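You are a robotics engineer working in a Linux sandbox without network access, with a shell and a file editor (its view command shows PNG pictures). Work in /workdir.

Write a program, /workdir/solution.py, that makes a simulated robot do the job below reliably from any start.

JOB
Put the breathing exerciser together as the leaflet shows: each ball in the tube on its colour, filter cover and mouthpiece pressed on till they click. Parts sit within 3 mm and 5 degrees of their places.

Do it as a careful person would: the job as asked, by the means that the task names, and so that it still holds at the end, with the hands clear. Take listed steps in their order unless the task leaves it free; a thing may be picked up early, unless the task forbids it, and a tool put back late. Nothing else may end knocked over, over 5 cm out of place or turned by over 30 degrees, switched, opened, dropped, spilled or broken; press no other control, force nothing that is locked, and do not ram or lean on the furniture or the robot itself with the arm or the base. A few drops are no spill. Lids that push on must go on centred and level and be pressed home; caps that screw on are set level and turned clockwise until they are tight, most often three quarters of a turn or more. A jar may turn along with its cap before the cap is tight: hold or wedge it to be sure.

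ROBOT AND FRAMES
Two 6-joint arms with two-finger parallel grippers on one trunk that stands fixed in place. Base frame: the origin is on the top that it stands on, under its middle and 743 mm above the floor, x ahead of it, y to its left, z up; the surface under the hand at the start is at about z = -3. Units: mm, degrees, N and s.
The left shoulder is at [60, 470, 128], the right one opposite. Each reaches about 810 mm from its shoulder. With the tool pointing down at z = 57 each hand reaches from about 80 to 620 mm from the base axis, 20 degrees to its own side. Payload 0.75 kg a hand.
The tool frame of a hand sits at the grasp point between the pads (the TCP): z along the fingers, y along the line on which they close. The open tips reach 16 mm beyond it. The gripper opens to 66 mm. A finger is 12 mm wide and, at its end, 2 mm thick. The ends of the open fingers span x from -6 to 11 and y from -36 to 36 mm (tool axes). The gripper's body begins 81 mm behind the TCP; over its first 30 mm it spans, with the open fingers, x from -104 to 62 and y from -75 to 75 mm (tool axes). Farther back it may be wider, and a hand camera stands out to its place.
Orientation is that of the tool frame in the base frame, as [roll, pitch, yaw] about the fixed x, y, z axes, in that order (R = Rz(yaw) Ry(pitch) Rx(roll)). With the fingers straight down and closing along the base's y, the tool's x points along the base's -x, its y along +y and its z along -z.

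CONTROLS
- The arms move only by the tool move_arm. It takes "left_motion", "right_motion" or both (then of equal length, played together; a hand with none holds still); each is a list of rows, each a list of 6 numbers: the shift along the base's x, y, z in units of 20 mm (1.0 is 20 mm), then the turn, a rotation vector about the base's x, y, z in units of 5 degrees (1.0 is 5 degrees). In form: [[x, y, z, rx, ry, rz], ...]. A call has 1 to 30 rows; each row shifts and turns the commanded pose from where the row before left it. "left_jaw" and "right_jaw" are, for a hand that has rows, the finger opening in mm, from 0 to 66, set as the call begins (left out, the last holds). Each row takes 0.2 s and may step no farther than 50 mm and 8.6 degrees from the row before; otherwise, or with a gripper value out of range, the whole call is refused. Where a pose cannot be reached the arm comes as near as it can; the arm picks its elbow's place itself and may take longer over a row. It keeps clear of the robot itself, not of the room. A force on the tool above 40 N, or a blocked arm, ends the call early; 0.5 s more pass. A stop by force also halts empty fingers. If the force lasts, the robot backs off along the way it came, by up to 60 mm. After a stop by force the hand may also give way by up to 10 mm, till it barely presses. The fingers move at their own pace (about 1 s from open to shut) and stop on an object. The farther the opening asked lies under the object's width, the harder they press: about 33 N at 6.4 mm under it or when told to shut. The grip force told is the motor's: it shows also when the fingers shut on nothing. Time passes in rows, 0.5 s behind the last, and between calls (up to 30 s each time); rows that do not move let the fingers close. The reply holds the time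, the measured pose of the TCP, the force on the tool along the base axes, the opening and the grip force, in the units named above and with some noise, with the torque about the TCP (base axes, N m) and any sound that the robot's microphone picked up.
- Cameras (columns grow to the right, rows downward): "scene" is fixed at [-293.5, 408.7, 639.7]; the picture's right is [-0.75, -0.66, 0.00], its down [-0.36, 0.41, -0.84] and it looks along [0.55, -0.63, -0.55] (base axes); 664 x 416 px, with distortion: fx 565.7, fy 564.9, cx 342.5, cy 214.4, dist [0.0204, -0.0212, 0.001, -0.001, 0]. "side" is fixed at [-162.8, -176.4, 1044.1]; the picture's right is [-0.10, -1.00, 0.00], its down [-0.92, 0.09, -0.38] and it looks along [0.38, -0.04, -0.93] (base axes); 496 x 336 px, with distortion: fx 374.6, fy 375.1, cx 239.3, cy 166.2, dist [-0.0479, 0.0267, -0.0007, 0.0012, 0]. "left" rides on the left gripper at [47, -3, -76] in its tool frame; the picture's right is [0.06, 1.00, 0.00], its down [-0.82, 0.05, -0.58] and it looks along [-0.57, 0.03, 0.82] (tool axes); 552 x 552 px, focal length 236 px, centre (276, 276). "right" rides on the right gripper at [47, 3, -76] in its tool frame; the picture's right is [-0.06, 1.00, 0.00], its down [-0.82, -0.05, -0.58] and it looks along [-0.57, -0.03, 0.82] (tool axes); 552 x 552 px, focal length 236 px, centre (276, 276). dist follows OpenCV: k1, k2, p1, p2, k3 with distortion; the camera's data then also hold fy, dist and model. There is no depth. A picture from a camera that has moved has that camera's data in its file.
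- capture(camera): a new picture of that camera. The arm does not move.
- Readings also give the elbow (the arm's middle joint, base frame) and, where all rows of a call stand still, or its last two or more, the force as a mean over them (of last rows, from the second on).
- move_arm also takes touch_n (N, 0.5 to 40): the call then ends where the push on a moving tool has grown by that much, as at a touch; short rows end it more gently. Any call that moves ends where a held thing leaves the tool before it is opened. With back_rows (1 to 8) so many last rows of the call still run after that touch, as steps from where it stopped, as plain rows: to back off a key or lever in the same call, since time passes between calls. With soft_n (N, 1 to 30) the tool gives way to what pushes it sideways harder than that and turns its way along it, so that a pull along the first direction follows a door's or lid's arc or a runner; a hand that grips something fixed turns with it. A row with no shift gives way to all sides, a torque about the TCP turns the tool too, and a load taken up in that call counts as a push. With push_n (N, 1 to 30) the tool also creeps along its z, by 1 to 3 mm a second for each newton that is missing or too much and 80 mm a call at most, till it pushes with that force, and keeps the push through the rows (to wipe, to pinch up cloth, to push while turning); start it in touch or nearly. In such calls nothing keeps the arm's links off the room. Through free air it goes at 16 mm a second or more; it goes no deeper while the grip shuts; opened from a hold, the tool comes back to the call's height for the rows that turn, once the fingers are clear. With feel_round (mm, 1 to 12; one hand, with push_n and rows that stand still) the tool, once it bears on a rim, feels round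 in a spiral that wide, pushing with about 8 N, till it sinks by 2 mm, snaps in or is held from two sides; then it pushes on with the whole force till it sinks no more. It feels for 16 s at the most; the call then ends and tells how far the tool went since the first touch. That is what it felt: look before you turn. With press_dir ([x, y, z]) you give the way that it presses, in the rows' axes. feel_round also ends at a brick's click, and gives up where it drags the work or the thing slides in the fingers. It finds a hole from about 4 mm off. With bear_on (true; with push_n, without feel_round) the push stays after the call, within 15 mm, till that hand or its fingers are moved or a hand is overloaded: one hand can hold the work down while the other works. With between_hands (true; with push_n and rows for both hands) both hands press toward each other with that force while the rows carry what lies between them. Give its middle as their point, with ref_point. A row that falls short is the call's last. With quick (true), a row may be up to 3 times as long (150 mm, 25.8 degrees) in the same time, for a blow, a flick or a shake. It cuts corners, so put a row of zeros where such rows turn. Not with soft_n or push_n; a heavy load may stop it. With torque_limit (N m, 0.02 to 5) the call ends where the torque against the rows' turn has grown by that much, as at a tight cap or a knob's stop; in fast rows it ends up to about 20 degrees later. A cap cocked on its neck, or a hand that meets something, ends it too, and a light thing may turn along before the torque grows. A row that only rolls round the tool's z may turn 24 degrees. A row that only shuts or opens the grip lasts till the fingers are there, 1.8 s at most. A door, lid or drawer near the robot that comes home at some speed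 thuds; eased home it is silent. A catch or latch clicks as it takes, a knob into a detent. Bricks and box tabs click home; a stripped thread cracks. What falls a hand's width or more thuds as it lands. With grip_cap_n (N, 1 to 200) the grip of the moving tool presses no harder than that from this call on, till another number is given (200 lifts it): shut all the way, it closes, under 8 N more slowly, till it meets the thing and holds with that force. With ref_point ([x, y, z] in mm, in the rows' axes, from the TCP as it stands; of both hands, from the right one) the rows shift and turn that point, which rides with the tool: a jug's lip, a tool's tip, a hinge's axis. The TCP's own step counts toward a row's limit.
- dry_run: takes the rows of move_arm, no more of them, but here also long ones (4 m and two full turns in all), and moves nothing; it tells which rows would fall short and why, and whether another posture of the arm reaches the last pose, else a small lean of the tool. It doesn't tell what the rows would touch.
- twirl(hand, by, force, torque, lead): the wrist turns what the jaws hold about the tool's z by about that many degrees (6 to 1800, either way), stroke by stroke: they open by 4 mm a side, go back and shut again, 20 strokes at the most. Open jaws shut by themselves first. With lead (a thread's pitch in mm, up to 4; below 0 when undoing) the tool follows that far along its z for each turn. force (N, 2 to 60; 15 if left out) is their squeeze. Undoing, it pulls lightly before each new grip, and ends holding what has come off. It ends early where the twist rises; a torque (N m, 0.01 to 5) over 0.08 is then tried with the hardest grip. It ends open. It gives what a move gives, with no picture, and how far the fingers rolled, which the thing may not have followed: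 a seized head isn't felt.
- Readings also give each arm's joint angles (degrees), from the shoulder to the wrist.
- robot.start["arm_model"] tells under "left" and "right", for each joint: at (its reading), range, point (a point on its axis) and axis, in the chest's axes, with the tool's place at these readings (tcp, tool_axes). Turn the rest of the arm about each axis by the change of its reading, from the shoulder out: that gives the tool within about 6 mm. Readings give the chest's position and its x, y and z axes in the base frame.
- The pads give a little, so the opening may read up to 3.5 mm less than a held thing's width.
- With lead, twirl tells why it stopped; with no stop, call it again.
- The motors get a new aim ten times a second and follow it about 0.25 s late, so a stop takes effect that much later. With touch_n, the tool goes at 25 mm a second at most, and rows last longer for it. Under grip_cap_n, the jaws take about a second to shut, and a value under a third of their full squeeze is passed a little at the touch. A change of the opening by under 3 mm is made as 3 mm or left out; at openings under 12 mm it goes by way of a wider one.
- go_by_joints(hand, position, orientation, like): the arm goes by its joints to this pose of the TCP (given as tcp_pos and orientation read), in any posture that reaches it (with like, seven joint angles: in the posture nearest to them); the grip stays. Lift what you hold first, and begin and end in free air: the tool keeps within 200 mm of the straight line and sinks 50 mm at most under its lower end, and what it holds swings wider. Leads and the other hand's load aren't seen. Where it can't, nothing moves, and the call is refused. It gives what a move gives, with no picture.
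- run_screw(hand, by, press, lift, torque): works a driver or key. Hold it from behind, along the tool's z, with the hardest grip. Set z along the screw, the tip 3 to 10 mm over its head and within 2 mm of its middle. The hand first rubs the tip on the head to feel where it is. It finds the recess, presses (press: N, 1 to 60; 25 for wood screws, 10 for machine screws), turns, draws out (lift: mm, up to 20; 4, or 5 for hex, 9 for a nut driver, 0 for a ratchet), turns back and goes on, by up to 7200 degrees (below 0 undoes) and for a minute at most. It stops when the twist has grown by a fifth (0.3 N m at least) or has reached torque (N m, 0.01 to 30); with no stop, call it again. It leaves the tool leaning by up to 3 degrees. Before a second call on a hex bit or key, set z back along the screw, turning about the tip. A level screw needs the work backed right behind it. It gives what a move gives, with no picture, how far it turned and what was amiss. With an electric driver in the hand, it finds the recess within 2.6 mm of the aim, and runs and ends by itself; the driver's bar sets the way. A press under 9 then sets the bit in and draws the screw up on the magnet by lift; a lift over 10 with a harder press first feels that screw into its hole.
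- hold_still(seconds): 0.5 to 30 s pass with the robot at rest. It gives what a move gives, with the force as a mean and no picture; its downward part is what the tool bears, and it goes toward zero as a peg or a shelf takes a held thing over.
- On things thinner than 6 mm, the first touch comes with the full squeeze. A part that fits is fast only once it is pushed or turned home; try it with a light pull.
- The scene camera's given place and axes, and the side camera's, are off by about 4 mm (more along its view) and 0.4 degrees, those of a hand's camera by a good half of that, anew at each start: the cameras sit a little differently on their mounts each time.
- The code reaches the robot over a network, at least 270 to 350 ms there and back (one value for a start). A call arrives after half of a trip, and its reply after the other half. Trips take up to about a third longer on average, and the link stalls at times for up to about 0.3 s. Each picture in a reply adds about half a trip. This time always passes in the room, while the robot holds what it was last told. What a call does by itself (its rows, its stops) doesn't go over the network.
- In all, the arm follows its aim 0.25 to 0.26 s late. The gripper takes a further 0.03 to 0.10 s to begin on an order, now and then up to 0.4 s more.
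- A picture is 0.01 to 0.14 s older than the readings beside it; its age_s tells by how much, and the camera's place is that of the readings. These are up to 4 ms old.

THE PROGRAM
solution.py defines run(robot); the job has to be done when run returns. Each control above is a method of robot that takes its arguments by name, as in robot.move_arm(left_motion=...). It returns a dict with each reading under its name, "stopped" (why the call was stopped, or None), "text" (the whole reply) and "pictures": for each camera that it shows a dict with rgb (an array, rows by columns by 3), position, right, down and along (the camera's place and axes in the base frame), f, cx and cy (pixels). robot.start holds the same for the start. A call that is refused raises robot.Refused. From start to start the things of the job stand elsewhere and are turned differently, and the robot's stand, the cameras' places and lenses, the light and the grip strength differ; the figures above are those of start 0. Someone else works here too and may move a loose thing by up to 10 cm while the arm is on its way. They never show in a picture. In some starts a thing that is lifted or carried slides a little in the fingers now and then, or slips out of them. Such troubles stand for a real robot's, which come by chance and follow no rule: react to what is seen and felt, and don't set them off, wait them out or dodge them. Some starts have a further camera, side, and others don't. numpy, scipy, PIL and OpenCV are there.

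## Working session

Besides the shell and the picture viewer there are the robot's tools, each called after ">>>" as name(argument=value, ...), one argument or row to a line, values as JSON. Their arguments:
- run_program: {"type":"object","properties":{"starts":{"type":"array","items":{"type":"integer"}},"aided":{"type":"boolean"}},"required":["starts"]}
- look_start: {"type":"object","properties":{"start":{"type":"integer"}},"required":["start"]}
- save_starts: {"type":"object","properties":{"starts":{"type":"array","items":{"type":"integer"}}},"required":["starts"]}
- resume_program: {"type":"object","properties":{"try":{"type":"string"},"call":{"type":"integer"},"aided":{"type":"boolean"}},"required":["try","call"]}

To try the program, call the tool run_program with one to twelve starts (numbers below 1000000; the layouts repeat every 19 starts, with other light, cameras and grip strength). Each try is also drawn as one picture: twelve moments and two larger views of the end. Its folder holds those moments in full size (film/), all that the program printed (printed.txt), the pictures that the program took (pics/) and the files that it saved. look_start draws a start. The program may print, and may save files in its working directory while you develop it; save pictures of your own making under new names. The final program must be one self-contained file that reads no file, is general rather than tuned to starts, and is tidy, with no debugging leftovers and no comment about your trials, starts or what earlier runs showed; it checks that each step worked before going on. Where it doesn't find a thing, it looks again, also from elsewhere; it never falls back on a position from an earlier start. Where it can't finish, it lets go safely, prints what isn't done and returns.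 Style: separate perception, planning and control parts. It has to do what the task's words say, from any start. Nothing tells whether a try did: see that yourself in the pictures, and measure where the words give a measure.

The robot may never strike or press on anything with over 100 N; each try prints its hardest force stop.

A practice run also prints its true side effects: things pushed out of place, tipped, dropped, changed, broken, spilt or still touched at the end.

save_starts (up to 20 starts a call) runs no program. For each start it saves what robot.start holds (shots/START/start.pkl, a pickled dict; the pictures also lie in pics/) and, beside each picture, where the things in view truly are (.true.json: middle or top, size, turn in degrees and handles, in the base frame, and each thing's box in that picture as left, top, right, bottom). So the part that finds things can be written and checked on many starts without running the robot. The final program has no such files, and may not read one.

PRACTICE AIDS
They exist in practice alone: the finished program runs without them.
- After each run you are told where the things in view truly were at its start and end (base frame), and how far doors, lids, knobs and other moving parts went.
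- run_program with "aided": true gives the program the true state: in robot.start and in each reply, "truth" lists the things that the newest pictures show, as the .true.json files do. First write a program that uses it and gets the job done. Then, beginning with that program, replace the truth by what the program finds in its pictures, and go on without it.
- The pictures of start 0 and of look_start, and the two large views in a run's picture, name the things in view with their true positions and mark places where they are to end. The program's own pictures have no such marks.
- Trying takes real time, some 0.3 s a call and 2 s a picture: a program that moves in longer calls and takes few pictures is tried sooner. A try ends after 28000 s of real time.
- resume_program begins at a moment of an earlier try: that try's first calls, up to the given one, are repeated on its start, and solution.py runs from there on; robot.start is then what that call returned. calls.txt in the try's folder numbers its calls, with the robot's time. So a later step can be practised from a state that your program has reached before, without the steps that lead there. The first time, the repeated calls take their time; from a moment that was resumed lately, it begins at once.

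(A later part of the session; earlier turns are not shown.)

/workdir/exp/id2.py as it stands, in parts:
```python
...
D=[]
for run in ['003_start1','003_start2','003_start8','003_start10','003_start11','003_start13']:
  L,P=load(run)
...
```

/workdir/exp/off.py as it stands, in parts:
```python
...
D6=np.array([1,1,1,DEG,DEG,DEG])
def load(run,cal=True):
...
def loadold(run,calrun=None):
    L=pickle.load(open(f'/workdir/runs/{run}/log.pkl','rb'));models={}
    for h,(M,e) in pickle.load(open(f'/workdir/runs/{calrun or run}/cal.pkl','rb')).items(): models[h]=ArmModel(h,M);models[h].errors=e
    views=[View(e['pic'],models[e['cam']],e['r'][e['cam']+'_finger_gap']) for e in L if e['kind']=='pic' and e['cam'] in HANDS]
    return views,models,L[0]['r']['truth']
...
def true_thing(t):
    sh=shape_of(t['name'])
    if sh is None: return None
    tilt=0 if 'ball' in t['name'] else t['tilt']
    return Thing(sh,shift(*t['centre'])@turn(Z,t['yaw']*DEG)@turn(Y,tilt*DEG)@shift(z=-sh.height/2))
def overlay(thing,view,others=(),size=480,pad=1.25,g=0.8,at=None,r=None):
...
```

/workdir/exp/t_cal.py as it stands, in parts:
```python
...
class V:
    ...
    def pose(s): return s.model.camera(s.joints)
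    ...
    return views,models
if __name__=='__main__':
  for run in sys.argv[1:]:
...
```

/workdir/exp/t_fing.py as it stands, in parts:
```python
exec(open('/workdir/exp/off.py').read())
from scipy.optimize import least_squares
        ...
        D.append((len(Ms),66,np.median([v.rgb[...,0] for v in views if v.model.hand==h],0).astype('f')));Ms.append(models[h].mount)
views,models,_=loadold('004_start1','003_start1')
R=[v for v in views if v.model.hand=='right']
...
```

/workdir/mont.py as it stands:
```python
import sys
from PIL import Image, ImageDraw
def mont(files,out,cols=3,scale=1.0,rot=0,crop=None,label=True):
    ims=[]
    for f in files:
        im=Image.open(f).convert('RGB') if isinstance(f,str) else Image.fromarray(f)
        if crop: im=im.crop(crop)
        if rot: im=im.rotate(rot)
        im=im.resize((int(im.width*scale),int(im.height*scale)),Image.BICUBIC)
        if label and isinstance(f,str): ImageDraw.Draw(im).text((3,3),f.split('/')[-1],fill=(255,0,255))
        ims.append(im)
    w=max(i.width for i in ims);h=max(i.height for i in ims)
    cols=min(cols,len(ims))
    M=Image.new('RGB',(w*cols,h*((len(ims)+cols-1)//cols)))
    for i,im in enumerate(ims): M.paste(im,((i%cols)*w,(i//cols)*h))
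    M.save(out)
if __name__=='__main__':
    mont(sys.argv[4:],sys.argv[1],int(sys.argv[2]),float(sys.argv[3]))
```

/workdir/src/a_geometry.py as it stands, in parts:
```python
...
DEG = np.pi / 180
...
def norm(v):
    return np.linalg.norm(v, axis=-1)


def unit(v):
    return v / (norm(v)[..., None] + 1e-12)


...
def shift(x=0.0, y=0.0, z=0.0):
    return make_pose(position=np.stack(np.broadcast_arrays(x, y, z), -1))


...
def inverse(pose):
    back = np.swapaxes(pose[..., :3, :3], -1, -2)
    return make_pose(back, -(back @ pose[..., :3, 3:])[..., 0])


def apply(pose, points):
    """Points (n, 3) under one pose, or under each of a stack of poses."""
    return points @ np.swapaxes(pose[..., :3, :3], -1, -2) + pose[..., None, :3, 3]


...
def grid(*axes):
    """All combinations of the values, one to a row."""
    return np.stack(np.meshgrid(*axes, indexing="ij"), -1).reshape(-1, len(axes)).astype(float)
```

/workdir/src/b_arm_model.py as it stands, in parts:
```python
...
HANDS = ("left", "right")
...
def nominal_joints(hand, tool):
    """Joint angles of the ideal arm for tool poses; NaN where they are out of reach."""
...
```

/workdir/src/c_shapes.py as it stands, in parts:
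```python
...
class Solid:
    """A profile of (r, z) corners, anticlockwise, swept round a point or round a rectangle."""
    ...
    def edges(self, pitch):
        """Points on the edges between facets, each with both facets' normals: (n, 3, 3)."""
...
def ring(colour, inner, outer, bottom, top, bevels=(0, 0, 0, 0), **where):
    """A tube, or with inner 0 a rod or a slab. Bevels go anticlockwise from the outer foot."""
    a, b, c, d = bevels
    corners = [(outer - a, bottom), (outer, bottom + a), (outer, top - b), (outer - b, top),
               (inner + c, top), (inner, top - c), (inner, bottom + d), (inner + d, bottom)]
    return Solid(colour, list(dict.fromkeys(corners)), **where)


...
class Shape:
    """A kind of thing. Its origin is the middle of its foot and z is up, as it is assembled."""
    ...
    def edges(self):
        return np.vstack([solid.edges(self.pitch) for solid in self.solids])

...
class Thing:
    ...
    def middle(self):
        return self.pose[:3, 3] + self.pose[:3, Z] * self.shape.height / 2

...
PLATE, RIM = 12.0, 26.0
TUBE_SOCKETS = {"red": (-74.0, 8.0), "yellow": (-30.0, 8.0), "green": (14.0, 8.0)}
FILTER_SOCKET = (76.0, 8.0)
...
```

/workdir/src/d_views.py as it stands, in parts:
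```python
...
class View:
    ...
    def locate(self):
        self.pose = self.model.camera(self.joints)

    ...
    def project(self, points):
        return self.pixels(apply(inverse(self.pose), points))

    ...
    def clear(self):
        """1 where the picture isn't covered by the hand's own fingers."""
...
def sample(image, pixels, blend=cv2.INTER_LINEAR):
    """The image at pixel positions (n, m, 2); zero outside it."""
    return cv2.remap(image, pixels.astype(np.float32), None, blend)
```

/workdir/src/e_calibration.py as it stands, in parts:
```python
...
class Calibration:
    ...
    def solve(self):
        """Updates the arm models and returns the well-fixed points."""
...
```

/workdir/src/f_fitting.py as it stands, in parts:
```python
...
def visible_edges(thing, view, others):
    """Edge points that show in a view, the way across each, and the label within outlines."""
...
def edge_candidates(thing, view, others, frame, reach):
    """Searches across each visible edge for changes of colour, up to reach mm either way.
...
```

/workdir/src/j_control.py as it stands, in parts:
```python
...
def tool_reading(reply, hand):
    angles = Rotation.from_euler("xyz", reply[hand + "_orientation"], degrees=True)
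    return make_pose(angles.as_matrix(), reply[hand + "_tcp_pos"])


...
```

View /workdir/tmp/a.png

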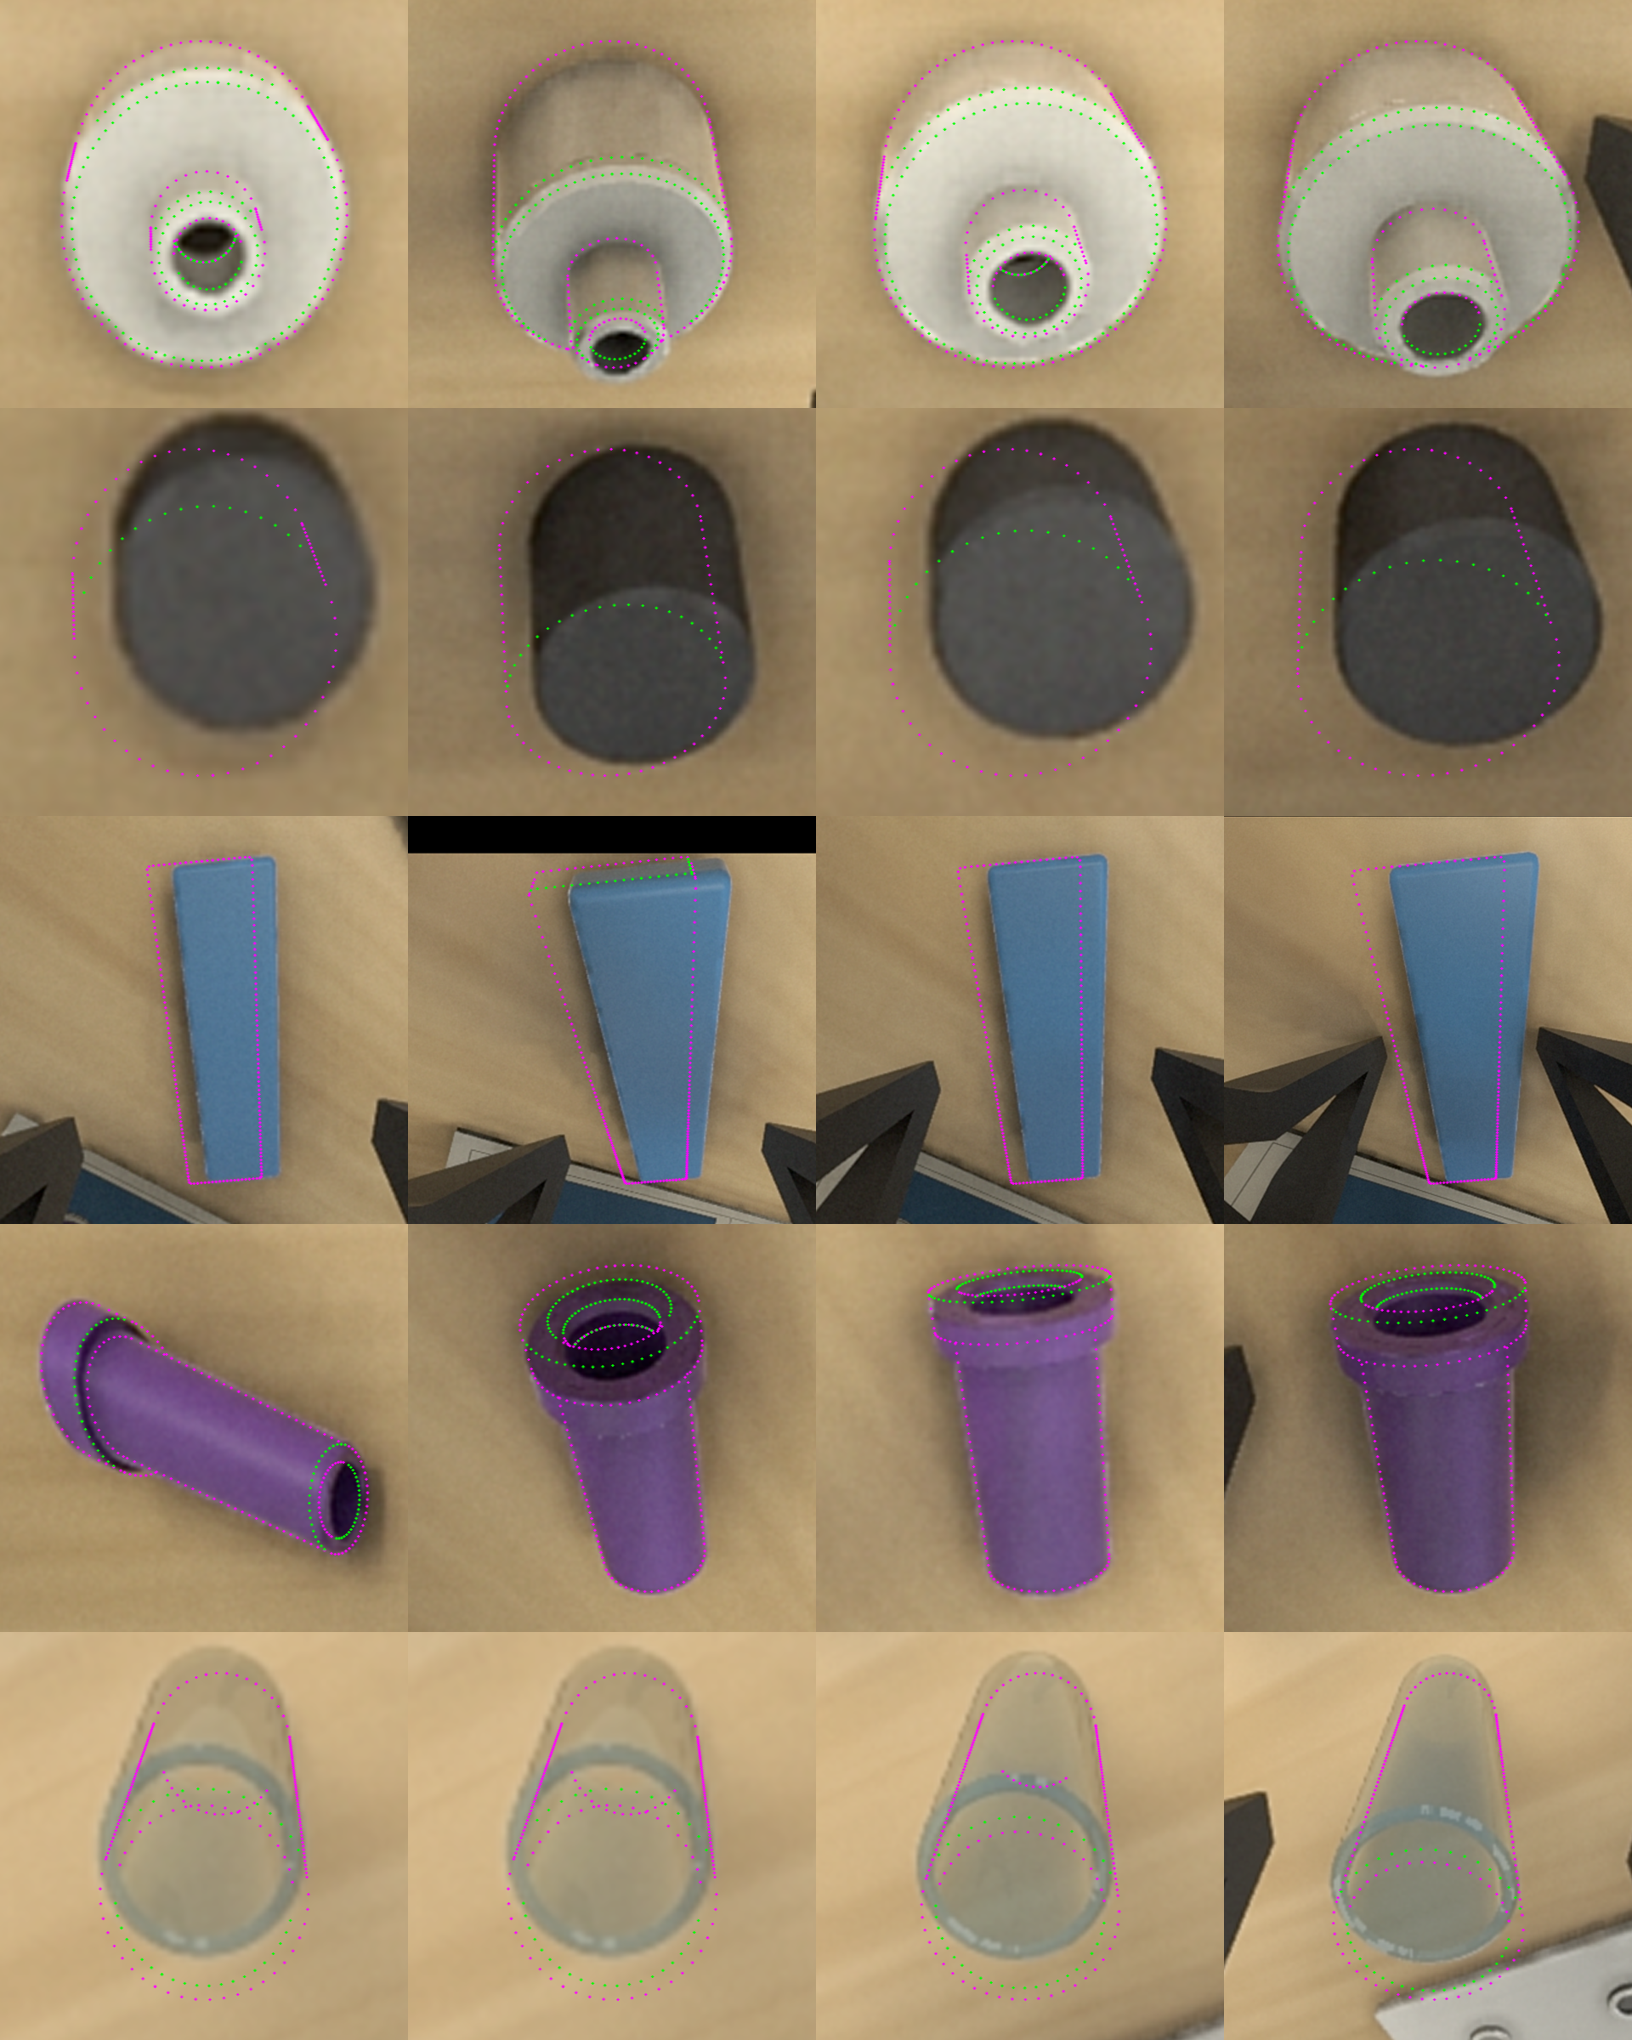

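```bash
cd /workdir && cat > exp/t_fit.py <<'E'
exec(open('/workdir/exp/off.py').read())
views,models,tr=loadold('004_start1','003_start1')
T={t['name']+str(int(t['centre'][1])):true_thing(t) for t in tr}
ims=[]
for n,idx in [('filter cover-257',[1,2,3,4]),('filter-223',[12,13,14,15]),('top bridge-92',[23,24,25,26]),('mouthpiece-362',[12,34,35,36,37]),('clear tube283',[59,60,61])]:
    t0=time.time();th,sup=fit(T[n],[views[i] for i in idx],[10,10,2,1,1,5],14)
    print(n,th.middle,T[n].middle,th.pose[:3,2],sup,time.time()-t0)
    ims+=[overlay(T[n],views[idx[-1]],pad=1.7),overlay(th,views[idx[-1]],pad=1.7)]
mont(ims,'/workdir/tmp/a.png',6,0.6)
o,l,s=edge_candidates(T['filter-223'],views[15],[],T['filter-223'].pose,5);print(o[::12],l[::12],s[::12])
E
python exp/t_fit.py
```

```text
filter cover-257 [ 256.5  -252.31   20.71] [ 256. -257.   20.] [-0.01  0.    1.  ] 0.6650585802894555 0.4741482734680176
filter-223 [ 390.12 -216.33    8.44] [ 390. -223.   10.] [-0.03 -0.    1.  ] 0.8676470588235294 0.18561506271362305
top bridge-92 [461.9  -84.03   5.88] [466. -92.   9.] [-0.01  0.01  1.  ] 0.9353023909985936 0.2900090217590332
mouthpiece-362 [ 319.02 -356.77   11.84] [ 317. -362.   11.] [ 0.47  0.88 -0.05] 0.793859649122807 0.35267019271850586
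clear tube283 [295.62 284.94  45.15] [306. 283.  48.] [ 0. -0.  1.] 0.8708661417322835 0.1899247169494629
[[  7.     4.25  11.5   14.5  -14.5    0.  ]
 [-12.5   -5.75  -2.75   6.25   4.75  12.25]
 [-14.5   -6.75  12.    -2.75   1.75   7.75]
 [-15.   -10.5   -6.75  -2.25   1.25   7.75]
 [-15.25 -11.5   -5.    13.5    1.25   5.75]
 [ -3.    14.75   4.75 -14.75   9.25 -10.  ]
 [ -9.   -15.25 -12.5    3.    15.    -3.75]
 [ -8.     5.5   -3.5  -13.5    1.25   8.25]
 [ 12.75   3.5  -14.75   5.5   -5.25   1.5 ]] [[0.98 0.64 0.27 0.24 0.21 0.17]
 [0.72 0.22 0.12 0.11 0.09 0.07]
 [0.48 0.25 0.17 0.14 0.07 0.04]
 [0.4  0.24 0.22 0.18 0.05 0.04]
 [0.3  0.24 0.13 0.13 0.12 0.04]
 [0.39 0.32 0.16 0.16 0.15 0.14]
 [0.19 0.11 0.09 0.06 0.06 0.06]
 [0.98 0.2  0.14 0.12 0.09 0.07]
 [0.97 0.2  0.18 0.17 0.15 0.13]] [[  2.24   0.14  -0.57  -0.41   6.84   0.  ]
 [  0.13   2.2   -0.56  -6.69   0.4    0.  ]
 [ -1.14   1.89   0.    -4.26  -2.56  -0.07]
 [ -1.22   2.03   0.   -22.87 -13.74  -0.08]
 [ -1.32   2.19   0.   -44.42 -26.69  -0.08]
 [  1.8    1.8   -1.27 -53.95  53.95   0.  ]
 [ -1.81   1.81   0.41 -40.05 -40.05   0.  ]
 [ -1.48  -1.16   1.52  16.59 -21.17   0.  ]
 [  1.28  -2.12   0.78  42.86  25.91   0.  ]]
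```

View /workdir/tmp/a.png

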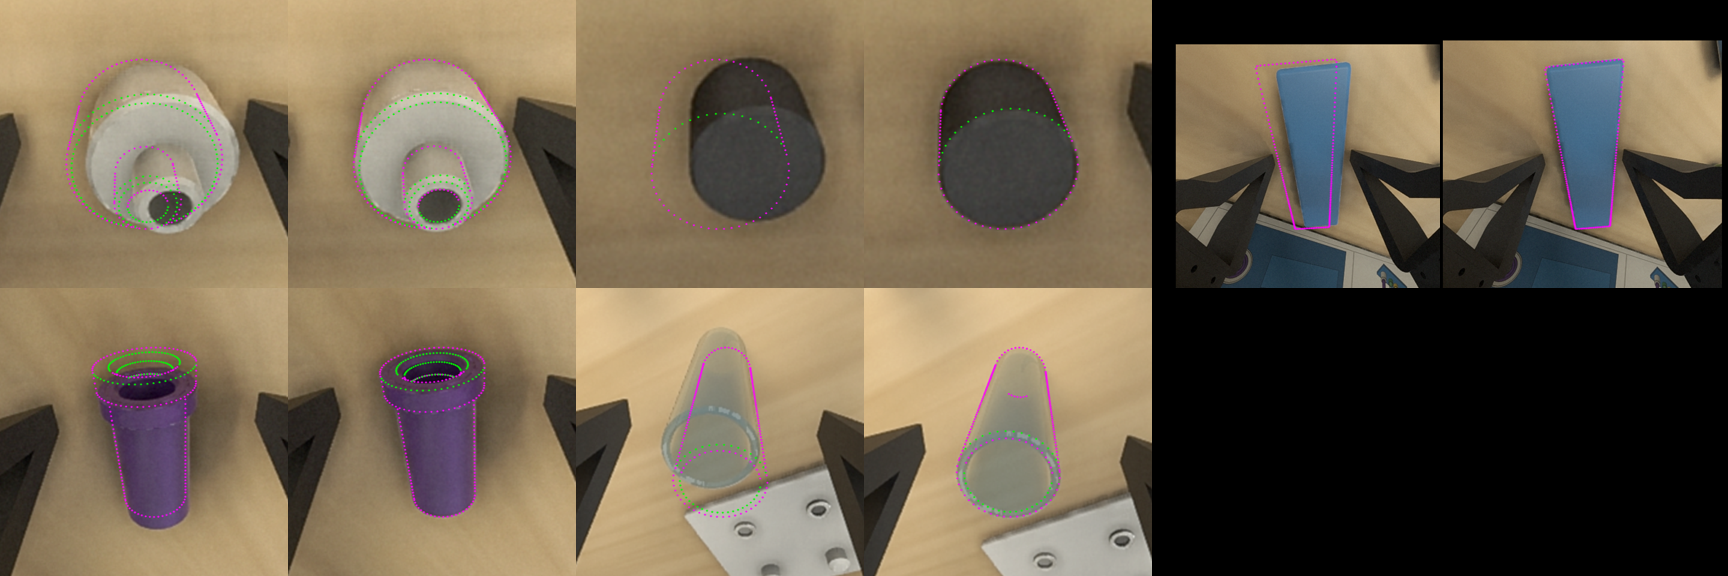

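```bash
cd /workdir && cat > exp/t_dim.py <<'E'
exec(open('/workdir/exp/off.py').read())
def heat(pose,views,r0,r1,z0,z1,name,res=0.1):
    rs=np.arange(r0,r1,res);zs=np.arange(z1,z0,-res);g=grid(zs,rs);H=0
    for v in views:
        t=v.tones;gx=cv2.Scharr(t,-1,1,0)/32;gy=cv2.Scharr(t,-1,0,1)/32
        S=np.dstack([(gx*gx).sum(2),(gx*gy).sum(2),(gy*gy).sum(2)])*v.clear[...,None]
        for a in np.arange(0,360,12)*DEG:
            p=apply(pose,np.c_[g[:,1]*np.cos(a),g[:,1]*np.sin(a),g[:,0]]);px=v.project(p)
            m=p[len(p)//2+len(rs)//2];d=v.project(np.array([m,m+pose[:3,:3]@[-np.sin(a),np.cos(a),0]]));d=unit(d[1]-d[0]);n=np.array([d[1],-d[0]])
            e=sample(S,px.reshape(len(zs),len(rs),2),cv2.INTER_CUBIC)@np.array([n[0]**2,2*n[0]*n[1],n[1]**2]);e=np.sqrt(np.maximum(e,0));H=H+e/(e+0.15)
    H=(H-H.min())/np.ptp(H);im=cv2.applyColorMap((H**1.3*255).astype(np.uint8),cv2.COLORMAP_TURBO)[...,::-1];k=20
    im=cv2.resize(im,None,fx=k*res,fy=k*res).copy()
    for r in range(r0,r1):
        for z in range(z0,z1): cv2.circle(im,(int((r-r0)*k)+1,int((z1-z)*k)+1),2 if r%5==0 and z%5==0 else 0,(255,255,255),-1)
        if r%2==0: cv2.putText(im,str(r),(int((r-r0)*k)-8,12),0,.4,(255,255,255))
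    for z in range(z0,z1,2): cv2.putText(im,str(z),(0,int((z1-z)*k)+4),0,.4,(255,255,255))
    cv2.putText(im,name,(30,30),0,.6,(255,255,255));return im
if __name__=='__main__':
  ims=[]
  for run in('003_start2','003_start8'):
    views,models,tr=loadold(run)
    b=true_thing([t for t in tr if 'base' in t['name']][0])
    vs=sorted(views,key=lambda v:norm(v.pose[:3,3]-b.middle))[:24];print([int(norm(v.pose[:3,3]-b.middle)) for v in vs])
    b,s=fit(b,vs[:8],[10,10,5,2,2,5],14);b,s=fit(b,vs,[10,10,5,2,2,5],2);print(b.pose,s)
    for n,c in [*TUBE_SOCKETS.items(),('white',FILTER_SOCKET)]:
        sh=Shape('r',[ring(n,*((13,16) if n=='white' else (15,18)),PLATE,RIM)]);r,s=fit(Thing(sh,b.pose@shift(*c)),vs,[3,3,.01,.01,.01,.01],2);print(n,(inverse(b.pose)@r.pose)[:3,3],s)
        ims.append(heat(r.pose,vs,6,22,6,30,n))
    ims.append(overlay(b,vs[0],pad=1.05))
  mont(ims,'/workdir/tmp/a.png',5,0.8)
E
python exp/t_dim.py
```

```text
[233, 239, 241, 242, 242, 243, 247, 252, 254, 262, 263, 263, 265, 266, 268, 269, 269, 269, 270, 272, 274, 274, 275, 277]
[[  0.97  -0.22   0.01 309.48]
 [  0.22   0.97  -0.02 -94.96]
 [ -0.     0.02   1.    -9.1 ]
 [  0.     0.     0.     1.  ]] 0.6397253306205494
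red [-76.26   7.39   0.01] 0.7470232643341271
yellow [-31.18   7.35   0.02] 0.6275082086829624
green [14.39  7.52  0.03] 0.7210428305400373
white [77.46  8.28  0.01] 0.7398938342180482
[227, 235, 235, 236, 237, 237, 238, 242, 243, 245, 245, 248, 253, 253, 254, 255, 257, 260, 260, 261, 266, 267, 267, 267]
[[  0.13  -0.99   0.   246.72]
 [  0.99   0.13   0.01 -43.7 ]
 [ -0.01   0.     1.    -6.31]
 [  0.     0.     0.     1.  ]] 0.6601384342973654
red [-76.71   8.31  -0.01] 0.7728276877761414
yellow [-31.4    8.48   0.  ] 0.6194608567208272
green [14.53  8.25  0.02] 0.7750974206717387
white [78.26  8.19  0.02] 0.7969780804426474
```

View /workdir/tmp/a.png

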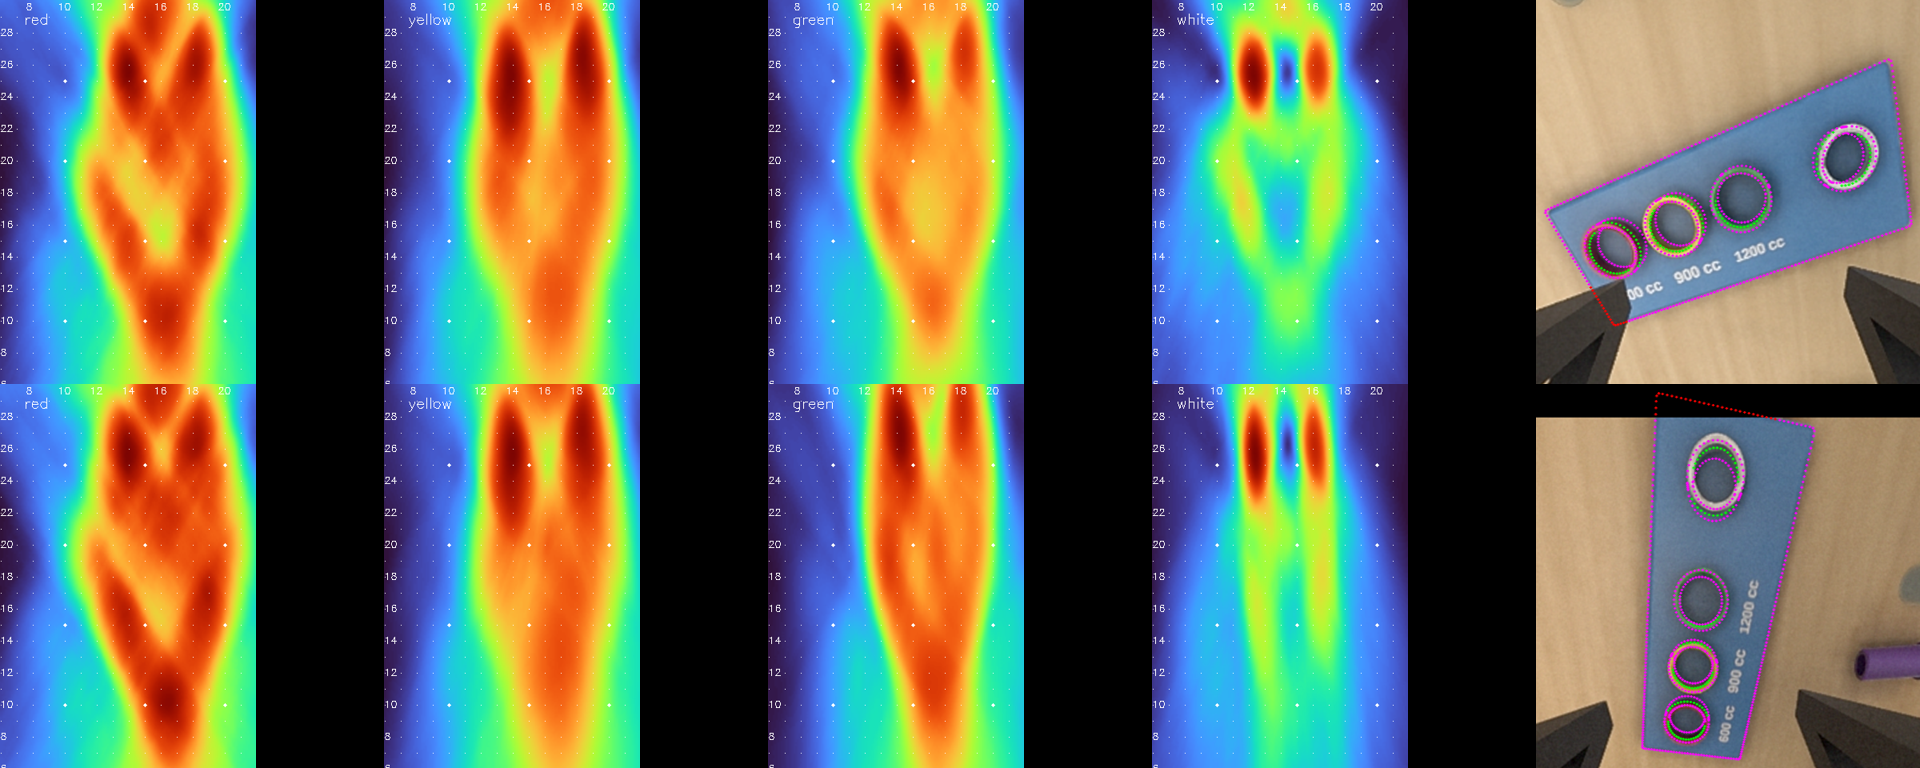

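```bash
cd /workdir && cat > exp/t_dim2.py <<'E'
exec(open('/workdir/exp/off.py').read())
def dimfit(build,p0,sets,it=4,names=None):
    """sets: list of (pose, views). joint fit of dims and poses"""
    p=np.array(p0,float);poses=[s[0] for s in sets]
    for _ in range(it):
        sh=build(p);N=np.eye(len(p))*1e-1;g=-(p-p0)*1e-1;sup=[]
        dE=[]
        for k in range(len(p)):
            e=build(p+1e-4*np.eye(len(p))[k]).edges
            dE.append((e[:,0]-sh.edges[:,0])/1e-4 if e.shape==sh.edges.shape else 0*sh.edges[:,0])
        dE=np.stack(dE,-1)
        from scipy.spatial import cKDTree;tree=cKDTree(sh.edges[:,0])
        for i,(_,vs) in enumerate(sets):
            th,s=fit(Thing(sh,poses[i]),vs,[10,10,10,3,3,5],1.5);poses[i]=th.pose;sup.append(s);A=[];B=[];W=[]
            for v in vs:
                c=edge_candidates(th,v,[],th.pose,1.0)
                if c is None: continue
                pts,ac,_=visible_edges(th,v,[]);loc=apply(inverse(th.pose),pts);acl=ac@th.pose[:3,:3]
                sc=norm(c[2][:,:3]);full=np.c_[acl,np.cross(loc,acl)/50]
                j=cKDTree(full).query(c[2]/sc[:,None]*[1,1,1,.02,.02,.02])[1]
                # same line for straight edges: pick in order
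                d=np.einsum('ni,nik->nk',c[2][:,:3],dE[tree.query(loc[j])[1]])
                odds=c[1]*np.exp(-.5*(c[0]/np.hypot(.6,.4*sc[:,None]))**2)/.1;w=odds/(1+odds.sum(1,keepdims=True))
                A.append(np.c_[c[2],d]);W.append(w.sum(1));B.append((w*c[0]).sum(1))
            A=np.vstack(A);W=np.hstack(W);B=np.hstack(B);M=(A.T*W)@A;b=A.T@B;K=np.linalg.solve(M[:6,:6]+1e-3*np.eye(6),M[:6,6:])
            N+=M[6:,6:]-M[6:,:6]@K;g+=b[6:]-K.T@b[:6]
        p+=np.clip(np.linalg.solve(N,g),-1,1)
    return p,poses,sup,np.sqrt(np.diag(np.linalg.inv(N)))
def bb(p):
    x=p[:4];y,yw,pl,ri,ro,wi,wo,wh,bv=p[4:]
    return Shape('base',[ring("blue",0,2.5,0,pl,(max(bv,.01),max(bv,.01),0,0),core=(107.5,42.5))]+[ring(c,ri,ro,pl,RIM,centre=(x[i],y)) for i,c in enumerate(TUBE_SOCKETS)]+[ring('white',wi,wo,pl,wh,centre=(x[3],yw))],pitch=2.5)
if __name__=='__main__':
  P0=[-76.5,-31,14.5,78,8,8,12,14.5,18,12.5,16,26,.8]
  for run in (1,2,8,10,11,13):
    views,models,tr=loadold(f'003_start{run}')
    b=true_thing([t for t in tr if 'base' in t['name']][0]);b.shape=bb(P0)
    vs=sorted(views,key=lambda v:norm(v.pose[:3,3]-b.middle))[:60:3]
    b,s=fit(b,vs[:6],[10,10,5,2,2,5],14)
    p,po,sup,sd=dimfit(bb,P0,[(b.pose,vs)],3);print(run,p,sup)
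E
time python exp/t_dim2.py
```

```text
1 [-75.38 -30.11  14.72  77.59   7.87   7.91   9.82  14.22  17.85  12.23  16.04  24.21   0.69] [np.float64(0.7923470147401857)]
2 [-75.35 -30.11  15.01  78.1    7.76   7.79  10.5   14.32  17.78  12.45  15.95  23.91   0.55] [np.float64(0.7442710063101959)]
8 [-75.74 -30.32  14.97  78.4    8.26   8.16  10.38  14.4   17.89  12.51  16.    23.95   0.2 ] [np.float64(0.843398705533116)]
10 [-75.49 -30.09  14.9   78.06   7.93   7.85   9.47  14.08  18.13  12.05  16.16  23.66   0.24] [np.float64(0.7940802969620006)]
11 [-75.63 -30.12  15.1   78.28   8.32   8.31   9.95  14.14  18.08  12.23  16.15  23.92   0.16] [np.float64(0.8164826234523639)]
13 [-75.87 -30.26  14.82  78.17   8.3    8.26  10.36  13.7   18.09  11.95  16.21  24.51   0.43] [np.float64(0.7219872110181997)]
real	0m41.047s
user	0m40.384s
sys	0m0.560s
```

```bash
cd /workdir && cat > exp/t_dim3.py <<'E'
__name__='x';exec(open('/workdir/exp/t_dim2.py').read())
views,models,tr=loadold('004_start1','003_start1')
T={t['name']+str(int(t['centre'][1])):true_thing(t) for t in tr};ims=[]
def cov(p): sh,b,ni,no,nb,r=p;return Shape('c',[ring('white',0,r,0,sh,(0,b,0,0)),ring('white',ni,no,sh,44,(0,nb,0,0))])
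def mou(p): ci,ch,br,cb,bi=p;return Shape('m',[Solid('purple',[(14.5,0),(14.5,ch),(br,ch),(br,50),(bi,50),(ci,cb),(ci+cb,0)])])
def tub(p): return Shape('t',[ring('clear',p[0],p[1],0,100)])
def bri(p): return Shape('b',[ring("blue",0,2,p[0],22,(p[1],p[1],0,0),core=(p[2]-2,p[3]-2))]+[ring('blue',14.5,18,0,p[0],centre=(x,0)) for x in(-45,0,45)],2.0)
def fil(p): return Shape('f',[ring('dark',0,p[0],0,p[1])])
for n,idx,bu,p0 in [('filter cover-257',[1,2,3,4],cov,[28,1.5,4.5,7.5,1,20]),('filter-223',[12,13,14,15],fil,[12,24]),('top bridge-92',[23,24,25,26],bri,[12,.6,66,19]),('mouthpiece-362',[12,34,14,35,36,37],mou,[8,6,11.5,2,8]),('clear tube283',[59,60,61],tub,[12,14])]:
    vs=[views[i] for i in idx];th=Thing(bu(p0),T[n].pose);th,sup=fit(th,vs,[10,10,4,1,1,5],14)
    p,po,sup,sd=dimfit(bu,p0,[(th.pose,vs)],5);th=Thing(bu(p),po[0]);print(n,p,sd,sup,th.pose[:3,3],th.pose[:3,2]*57.3)
    ims+=[overlay(th,views[i],pad=1.1) for i in (idx[-3],idx[-1])]
mont(ims,'/workdir/tmp/a.png',4,1)
E
python exp/t_dim3.py
```

```text
filter cover-257 [27.88  1.24  4.73  8.02  0.87 20.14] [0.1  0.05 0.05 0.04 0.06 0.04] [np.float64(0.7750362844702468)] [ 257.14 -252.31   -1.79] [-0.36  0.29 57.3 ]
filter-223 [11.75 24.38] [0.05 0.43] [np.float64(0.8372093023255814)] [ 390.03 -216.38   -2.57] [-2.22 -0.19 57.26]
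top bridge-92 [14.62 -0.14 66.1  18.78] [0.21 0.05 0.12 0.05] [np.float64(0.8396946564885496)] [462.07 -84.18  -4.91] [-0.66  0.78 57.29]
mouthpiece-362 [ 7.86  5.75 11.29  1.36  7.73] [0.05 0.06 0.04 0.05 0.07] [np.float64(0.8569509738079247)] [ 307.26 -378.76   13.91] [26.9  50.48 -3.39]
clear tube283 [11.47 13.84] [0.05 0.06] [np.float64(0.9345029239766082)] [295.36 284.97  -4.06] [ 0.04  0.14 57.3 ]
```

View /workdir/tmp/a.png

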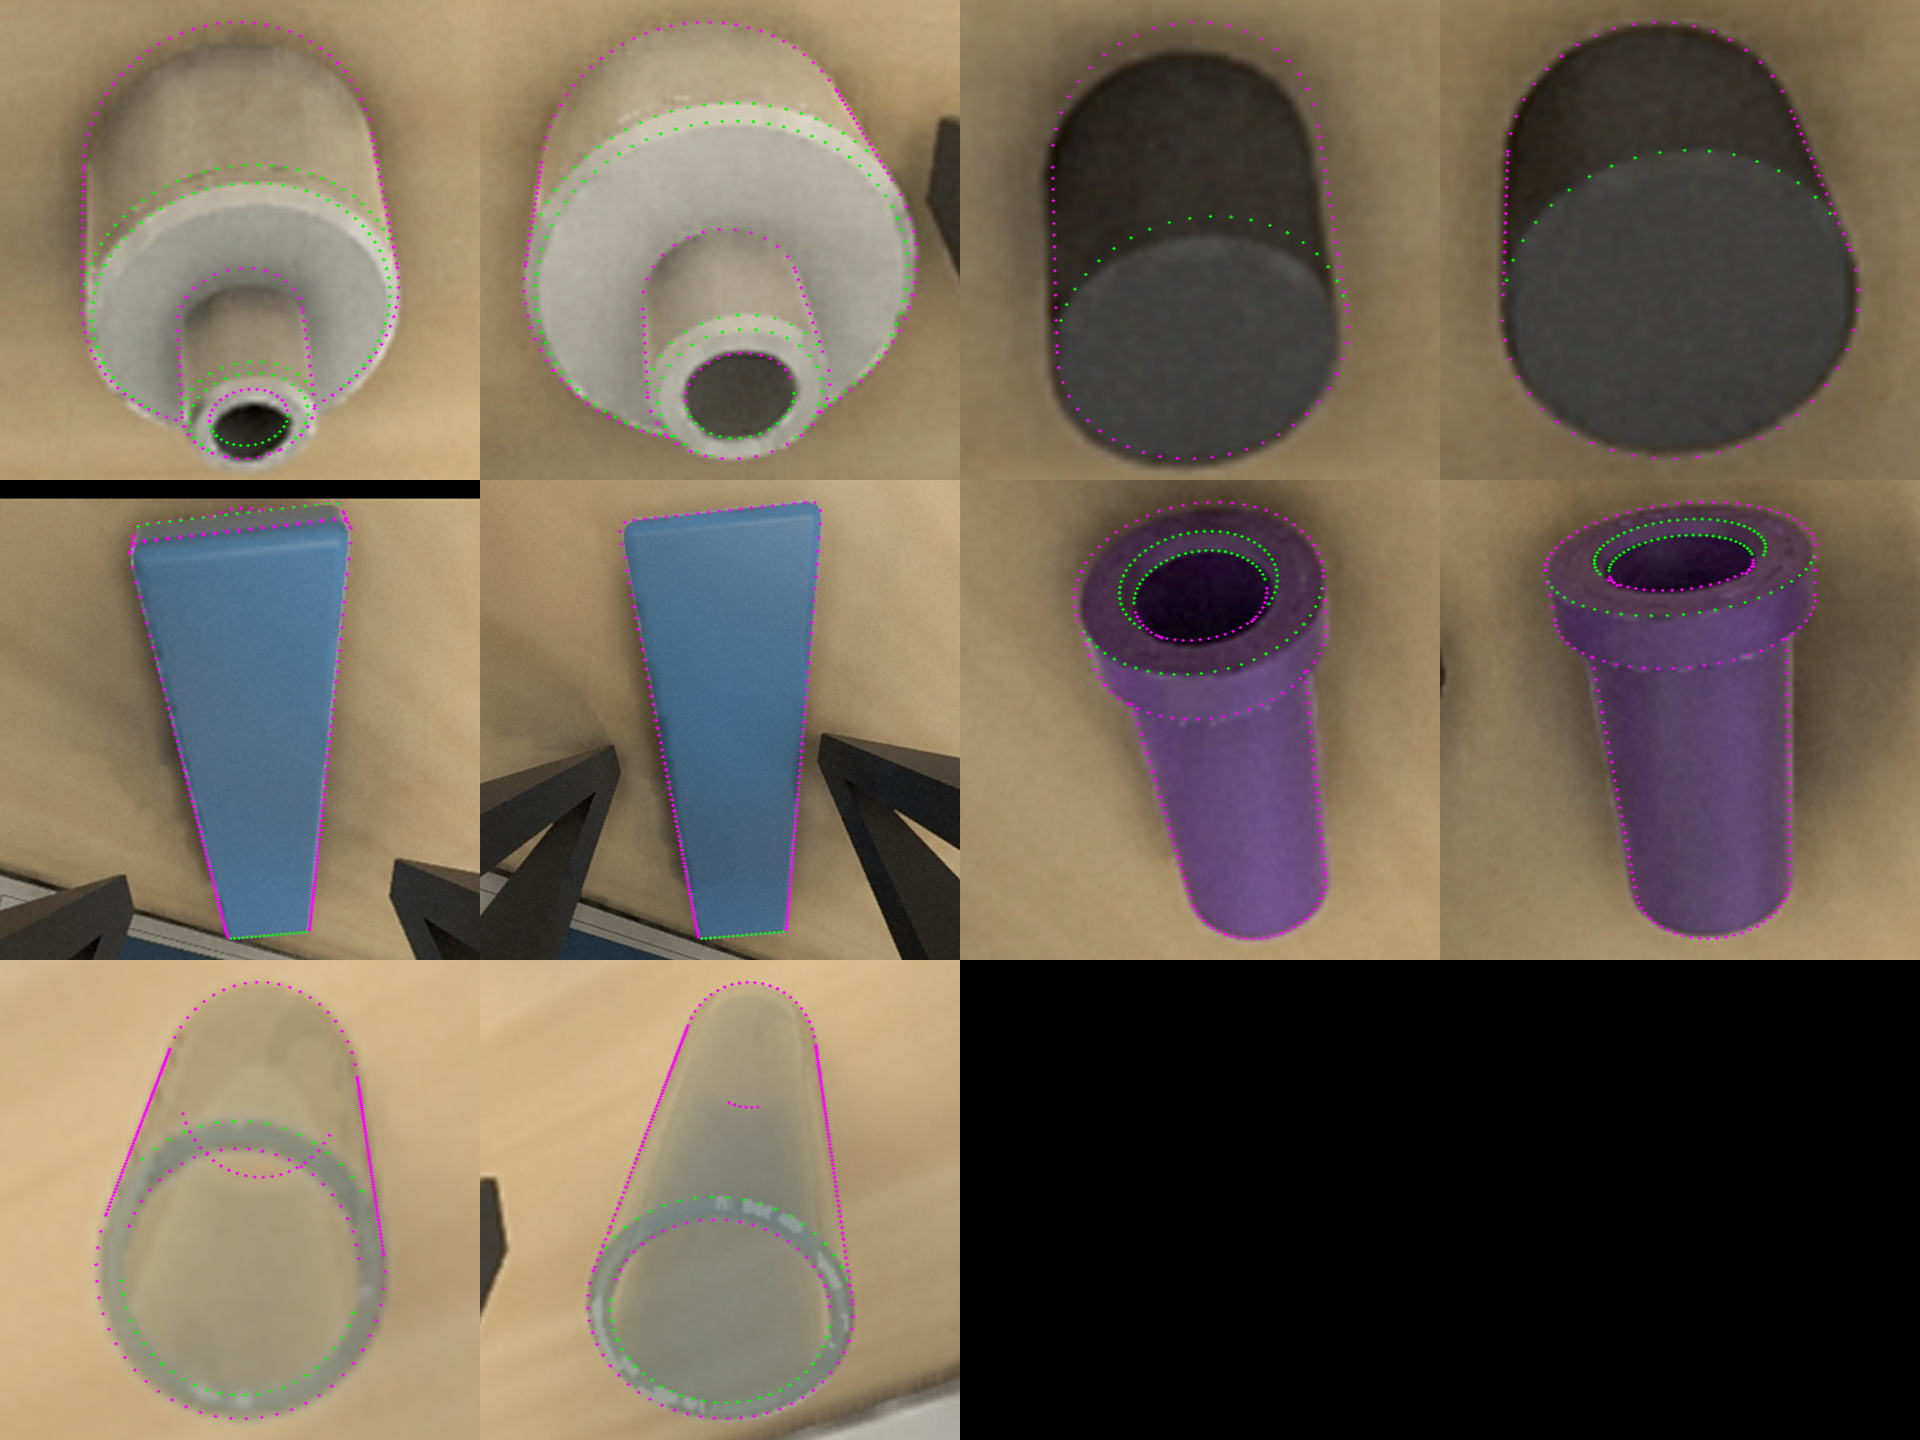

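```bash
cd /workdir && cat > exp/t_x.py <<'E'
exec(open('/workdir/exp/off.py').read())
views,models,tr=loadold('004_start1','003_start1')
L=[e for e in pickle.load(open('runs/004_start1/log.pkl','rb')) if e['kind']=='pic' and e['cam'] in HANDS]
for i in (1,2,3,4,12,13,14,15,23,24,25,26,34,35,36,37): print(i,views[i].joints/DEG,(views[i].joints-nominal_joints('right',tool_reading(L[i]['r'],'right')))/DEG,L[i]['pic'].get('age_s'))
v7,m7,_,_=load('007_start1')
for h in HANDS: print(h,'\n',np.hstack([models[h].errors/D6,m7[h].errors/D6]))
T={t['name']+str(int(t['centre'][1])):true_thing(t) for t in tr}
for name,M in(('003',models),('007',m7)):
  for v in views: v.model=M[v.model.hand];v.locate()
  for n,idx in [('filter-223',[12,13,14,15]),('top bridge-92',[23,24,25,26]),('mouthpiece-362',[12,34,14,35,36,37])]:
    th,sup=fit(T[n],[views[i] for i in idx],[10,10,4,1,1,5],14)
    print(name,n,th.middle,[fit(th,[views[i]],[5,5,.01,.01,.01,.01],5)[0].middle[:2]-th.middle[:2] for i in idx])
E
python exp/t_x.py
```

```text
1 [ 48.1  -10.79 117.69  -4.26  74.58  44.65] [ 0.06 -0.04  0.01 -0.11  0.03  0.1 ] 0.029
2 [ 68.87 -13.39 141.24 -43.5   48.34  90.83] [ 0.03  0.01  0.05 -0.17  0.    0.1 ] 0.023
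3 [ 48.3   -5.88 128.33  -4.75  58.37  45.03] [-0.    0.07 -0.05 -0.05  0.05  0.08] 0.037
4 [ 48.03   0.55 132.35  -4.53  47.34  45.18] [ 0.04  0.06 -0.02 -0.09  0.    0.13] 0.028
12 [37.61 10.73 92.34 -4.34 77.74 34.48] [ 0.04  0.05 -0.05 -0.05  0.04  0.01] 0.038
13 [ 48.87   4.92 120.97 -39.79  40.33  70.02] [-0.03  0.06 -0.09 -0.05  0.09 -0.01] 0.036
14 [ 37.64  15.12 100.95  -4.57  64.99  34.5 ] [ 0.05 -0.   -0.01 -0.08 -0.05  0.13] 0.02
15 [ 37.56  20.15 104.37  -4.62  56.14  34.64] [ 0.    0.04  0.03 -0.1  -0.08 -0.  ] 0.051
23 [ 43.56  46.69  33.5   -3.91 101.35   5.62] [ 0.05 -0.12  0.23 -0.09 -0.17  0.06] 0.021
24 [ 46.1   25.15  91.84 -12.23  36.25  12.84] [-0.02 -0.02  0.07  0.05 -0.07 -0.07] 0.033
25 [43.73 44.85 51.21 -4.18 85.57  5.69] [ 0.04  0.02 -0.04 -0.1   0.06  0.06] 0.024
26 [43.64 47.16 56.93 -3.74 77.    5.44] [ 0.05 -0.03  0.09 -0.13 -0.09  0.04] 0.039
34 [ 23.06 -12.42 119.59  -3.6   75.11 -40.96] [ 0.04 -0.06  0.11 -0.07 -0.11  0.09] 0.029
35 [  5.99 -19.22 145.95  33.43  44.17 -83.64] [ 0.01 -0.01  0.   -0.04  0.    0.08] 0.04
36 [ 22.68  -7.59 129.82  -3.08  59.62 -41.94] [ 0.05 -0.   -0.   -0.1  -0.01  0.09] 0.027
37 [ 22.63  -0.28 134.08  -3.25  47.52 -41.83] [-0.01  0.07 -0.01 -0.03 -0.1   0.04] 0.051
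left 
 [[ 0.06  2.   -0.04 -0.13 -0.19  1.48  0.05  2.31  0.08 -0.21 -0.36  1.15]
 [-1.34  0.1  -0.05  0.04  0.06  0.03 -0.13  0.47  0.08  0.12  0.37  0.02]
 [-0.53  0.11 -2.69 -0.04  0.37  0.15 -0.59  0.47 -3.01 -0.03  0.12  0.17]
 [ 0.22  0.11 -1.2   0.1  -0.18 -2.63 -0.03  0.47 -0.53 -0.01  0.   -2.74]
 [-0.64 -0.24 -1.24  0.02  3.21 -0.05 -0.34  0.21 -0.55  0.06  3.06 -0.05]
 [-1.53 -0.21  0.24  0.14  0.05  1.21  0.02  0.21  0.6   0.07  0.05  1.07]
 [ 2.45 -0.4   0.95  0.05  0.11  0.01  2.57 -0.62  2.22  0.03  0.07  0.01]]
right 
 [[-0.   -2.01  0.06  0.25  0.19 -0.19  0.02 -2.31 -0.07  0.01  0.36 -0.51]
 [ 0.   -0.49  0.06  0.03  0.31 -0.   -0.46 -0.26 -0.07  0.06 -0.31 -0.01]
 [-0.35 -0.5  -1.7   0.05 -1.06  0.1  -0.36 -0.26 -1.74  0.02 -0.41 -0.01]
 [-0.3  -0.48 -0.39  0.38  0.18  4.3   0.03 -0.26 -0.74  0.13 -0.06  4.42]
 [ 1.48 -0.15 -0.4  -0.13 -0.43  0.08  0.36  0.16 -0.74 -0.16 -0.54  0.08]
 [ 1.3  -0.21 -0.8  -0.08 -0.    2.91 -0.1   0.16 -0.71 -0.1  -0.    2.76]
 [-2.76 -1.01 -3.18 -0.15  0.02  0.02 -2.34 -1.16 -2.21 -0.13 -0.05  0.07]]
003 filter-223 [ 390.13 -216.33    8.41] [array([-0.19, -0.01]), array([ 2.27, -0.57]), array([0.01, 0.15]), array([ 0.09, -0.01])]
003 top bridge-92 [461.9  -84.03   5.87] [array([0.33, 0.27]), array([ 0.11, -0.12]), array([0.02, 0.02]), array([-0.18, -0.02])]
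003 mouthpiece-362 [ 318.95 -356.89   11.97] [array([-0.14,  0.07]), array([ 0.06, -0.22]), array([-0.3 , -0.41]), array([0.28, 1.03]), array([-0.  , -0.03]), array([0.43, 0.41])]
007 filter-223 [ 389.73 -218.61    7.33] [array([-0.04,  0.01]), array([ 0.35, -0.55]), array([-0.09,  0.21]), array([0.06, 0.08])]
007 top bridge-92 [463.87 -85.47   5.06] [array([ 0.01, -0.43]), array([0.72, 0.77]), array([-0.9 , -0.79]), array([-0.05, -0.01])]
007 mouthpiece-362 [ 318.2  -357.84   11.21] [array([ 0.22, -0.48]), array([-0.12,  0.03]), array([-0.53, -1.01]), array([0.72, 0.57]), array([-0.48,  0.13]), array([-0.16,  0.22])]
```

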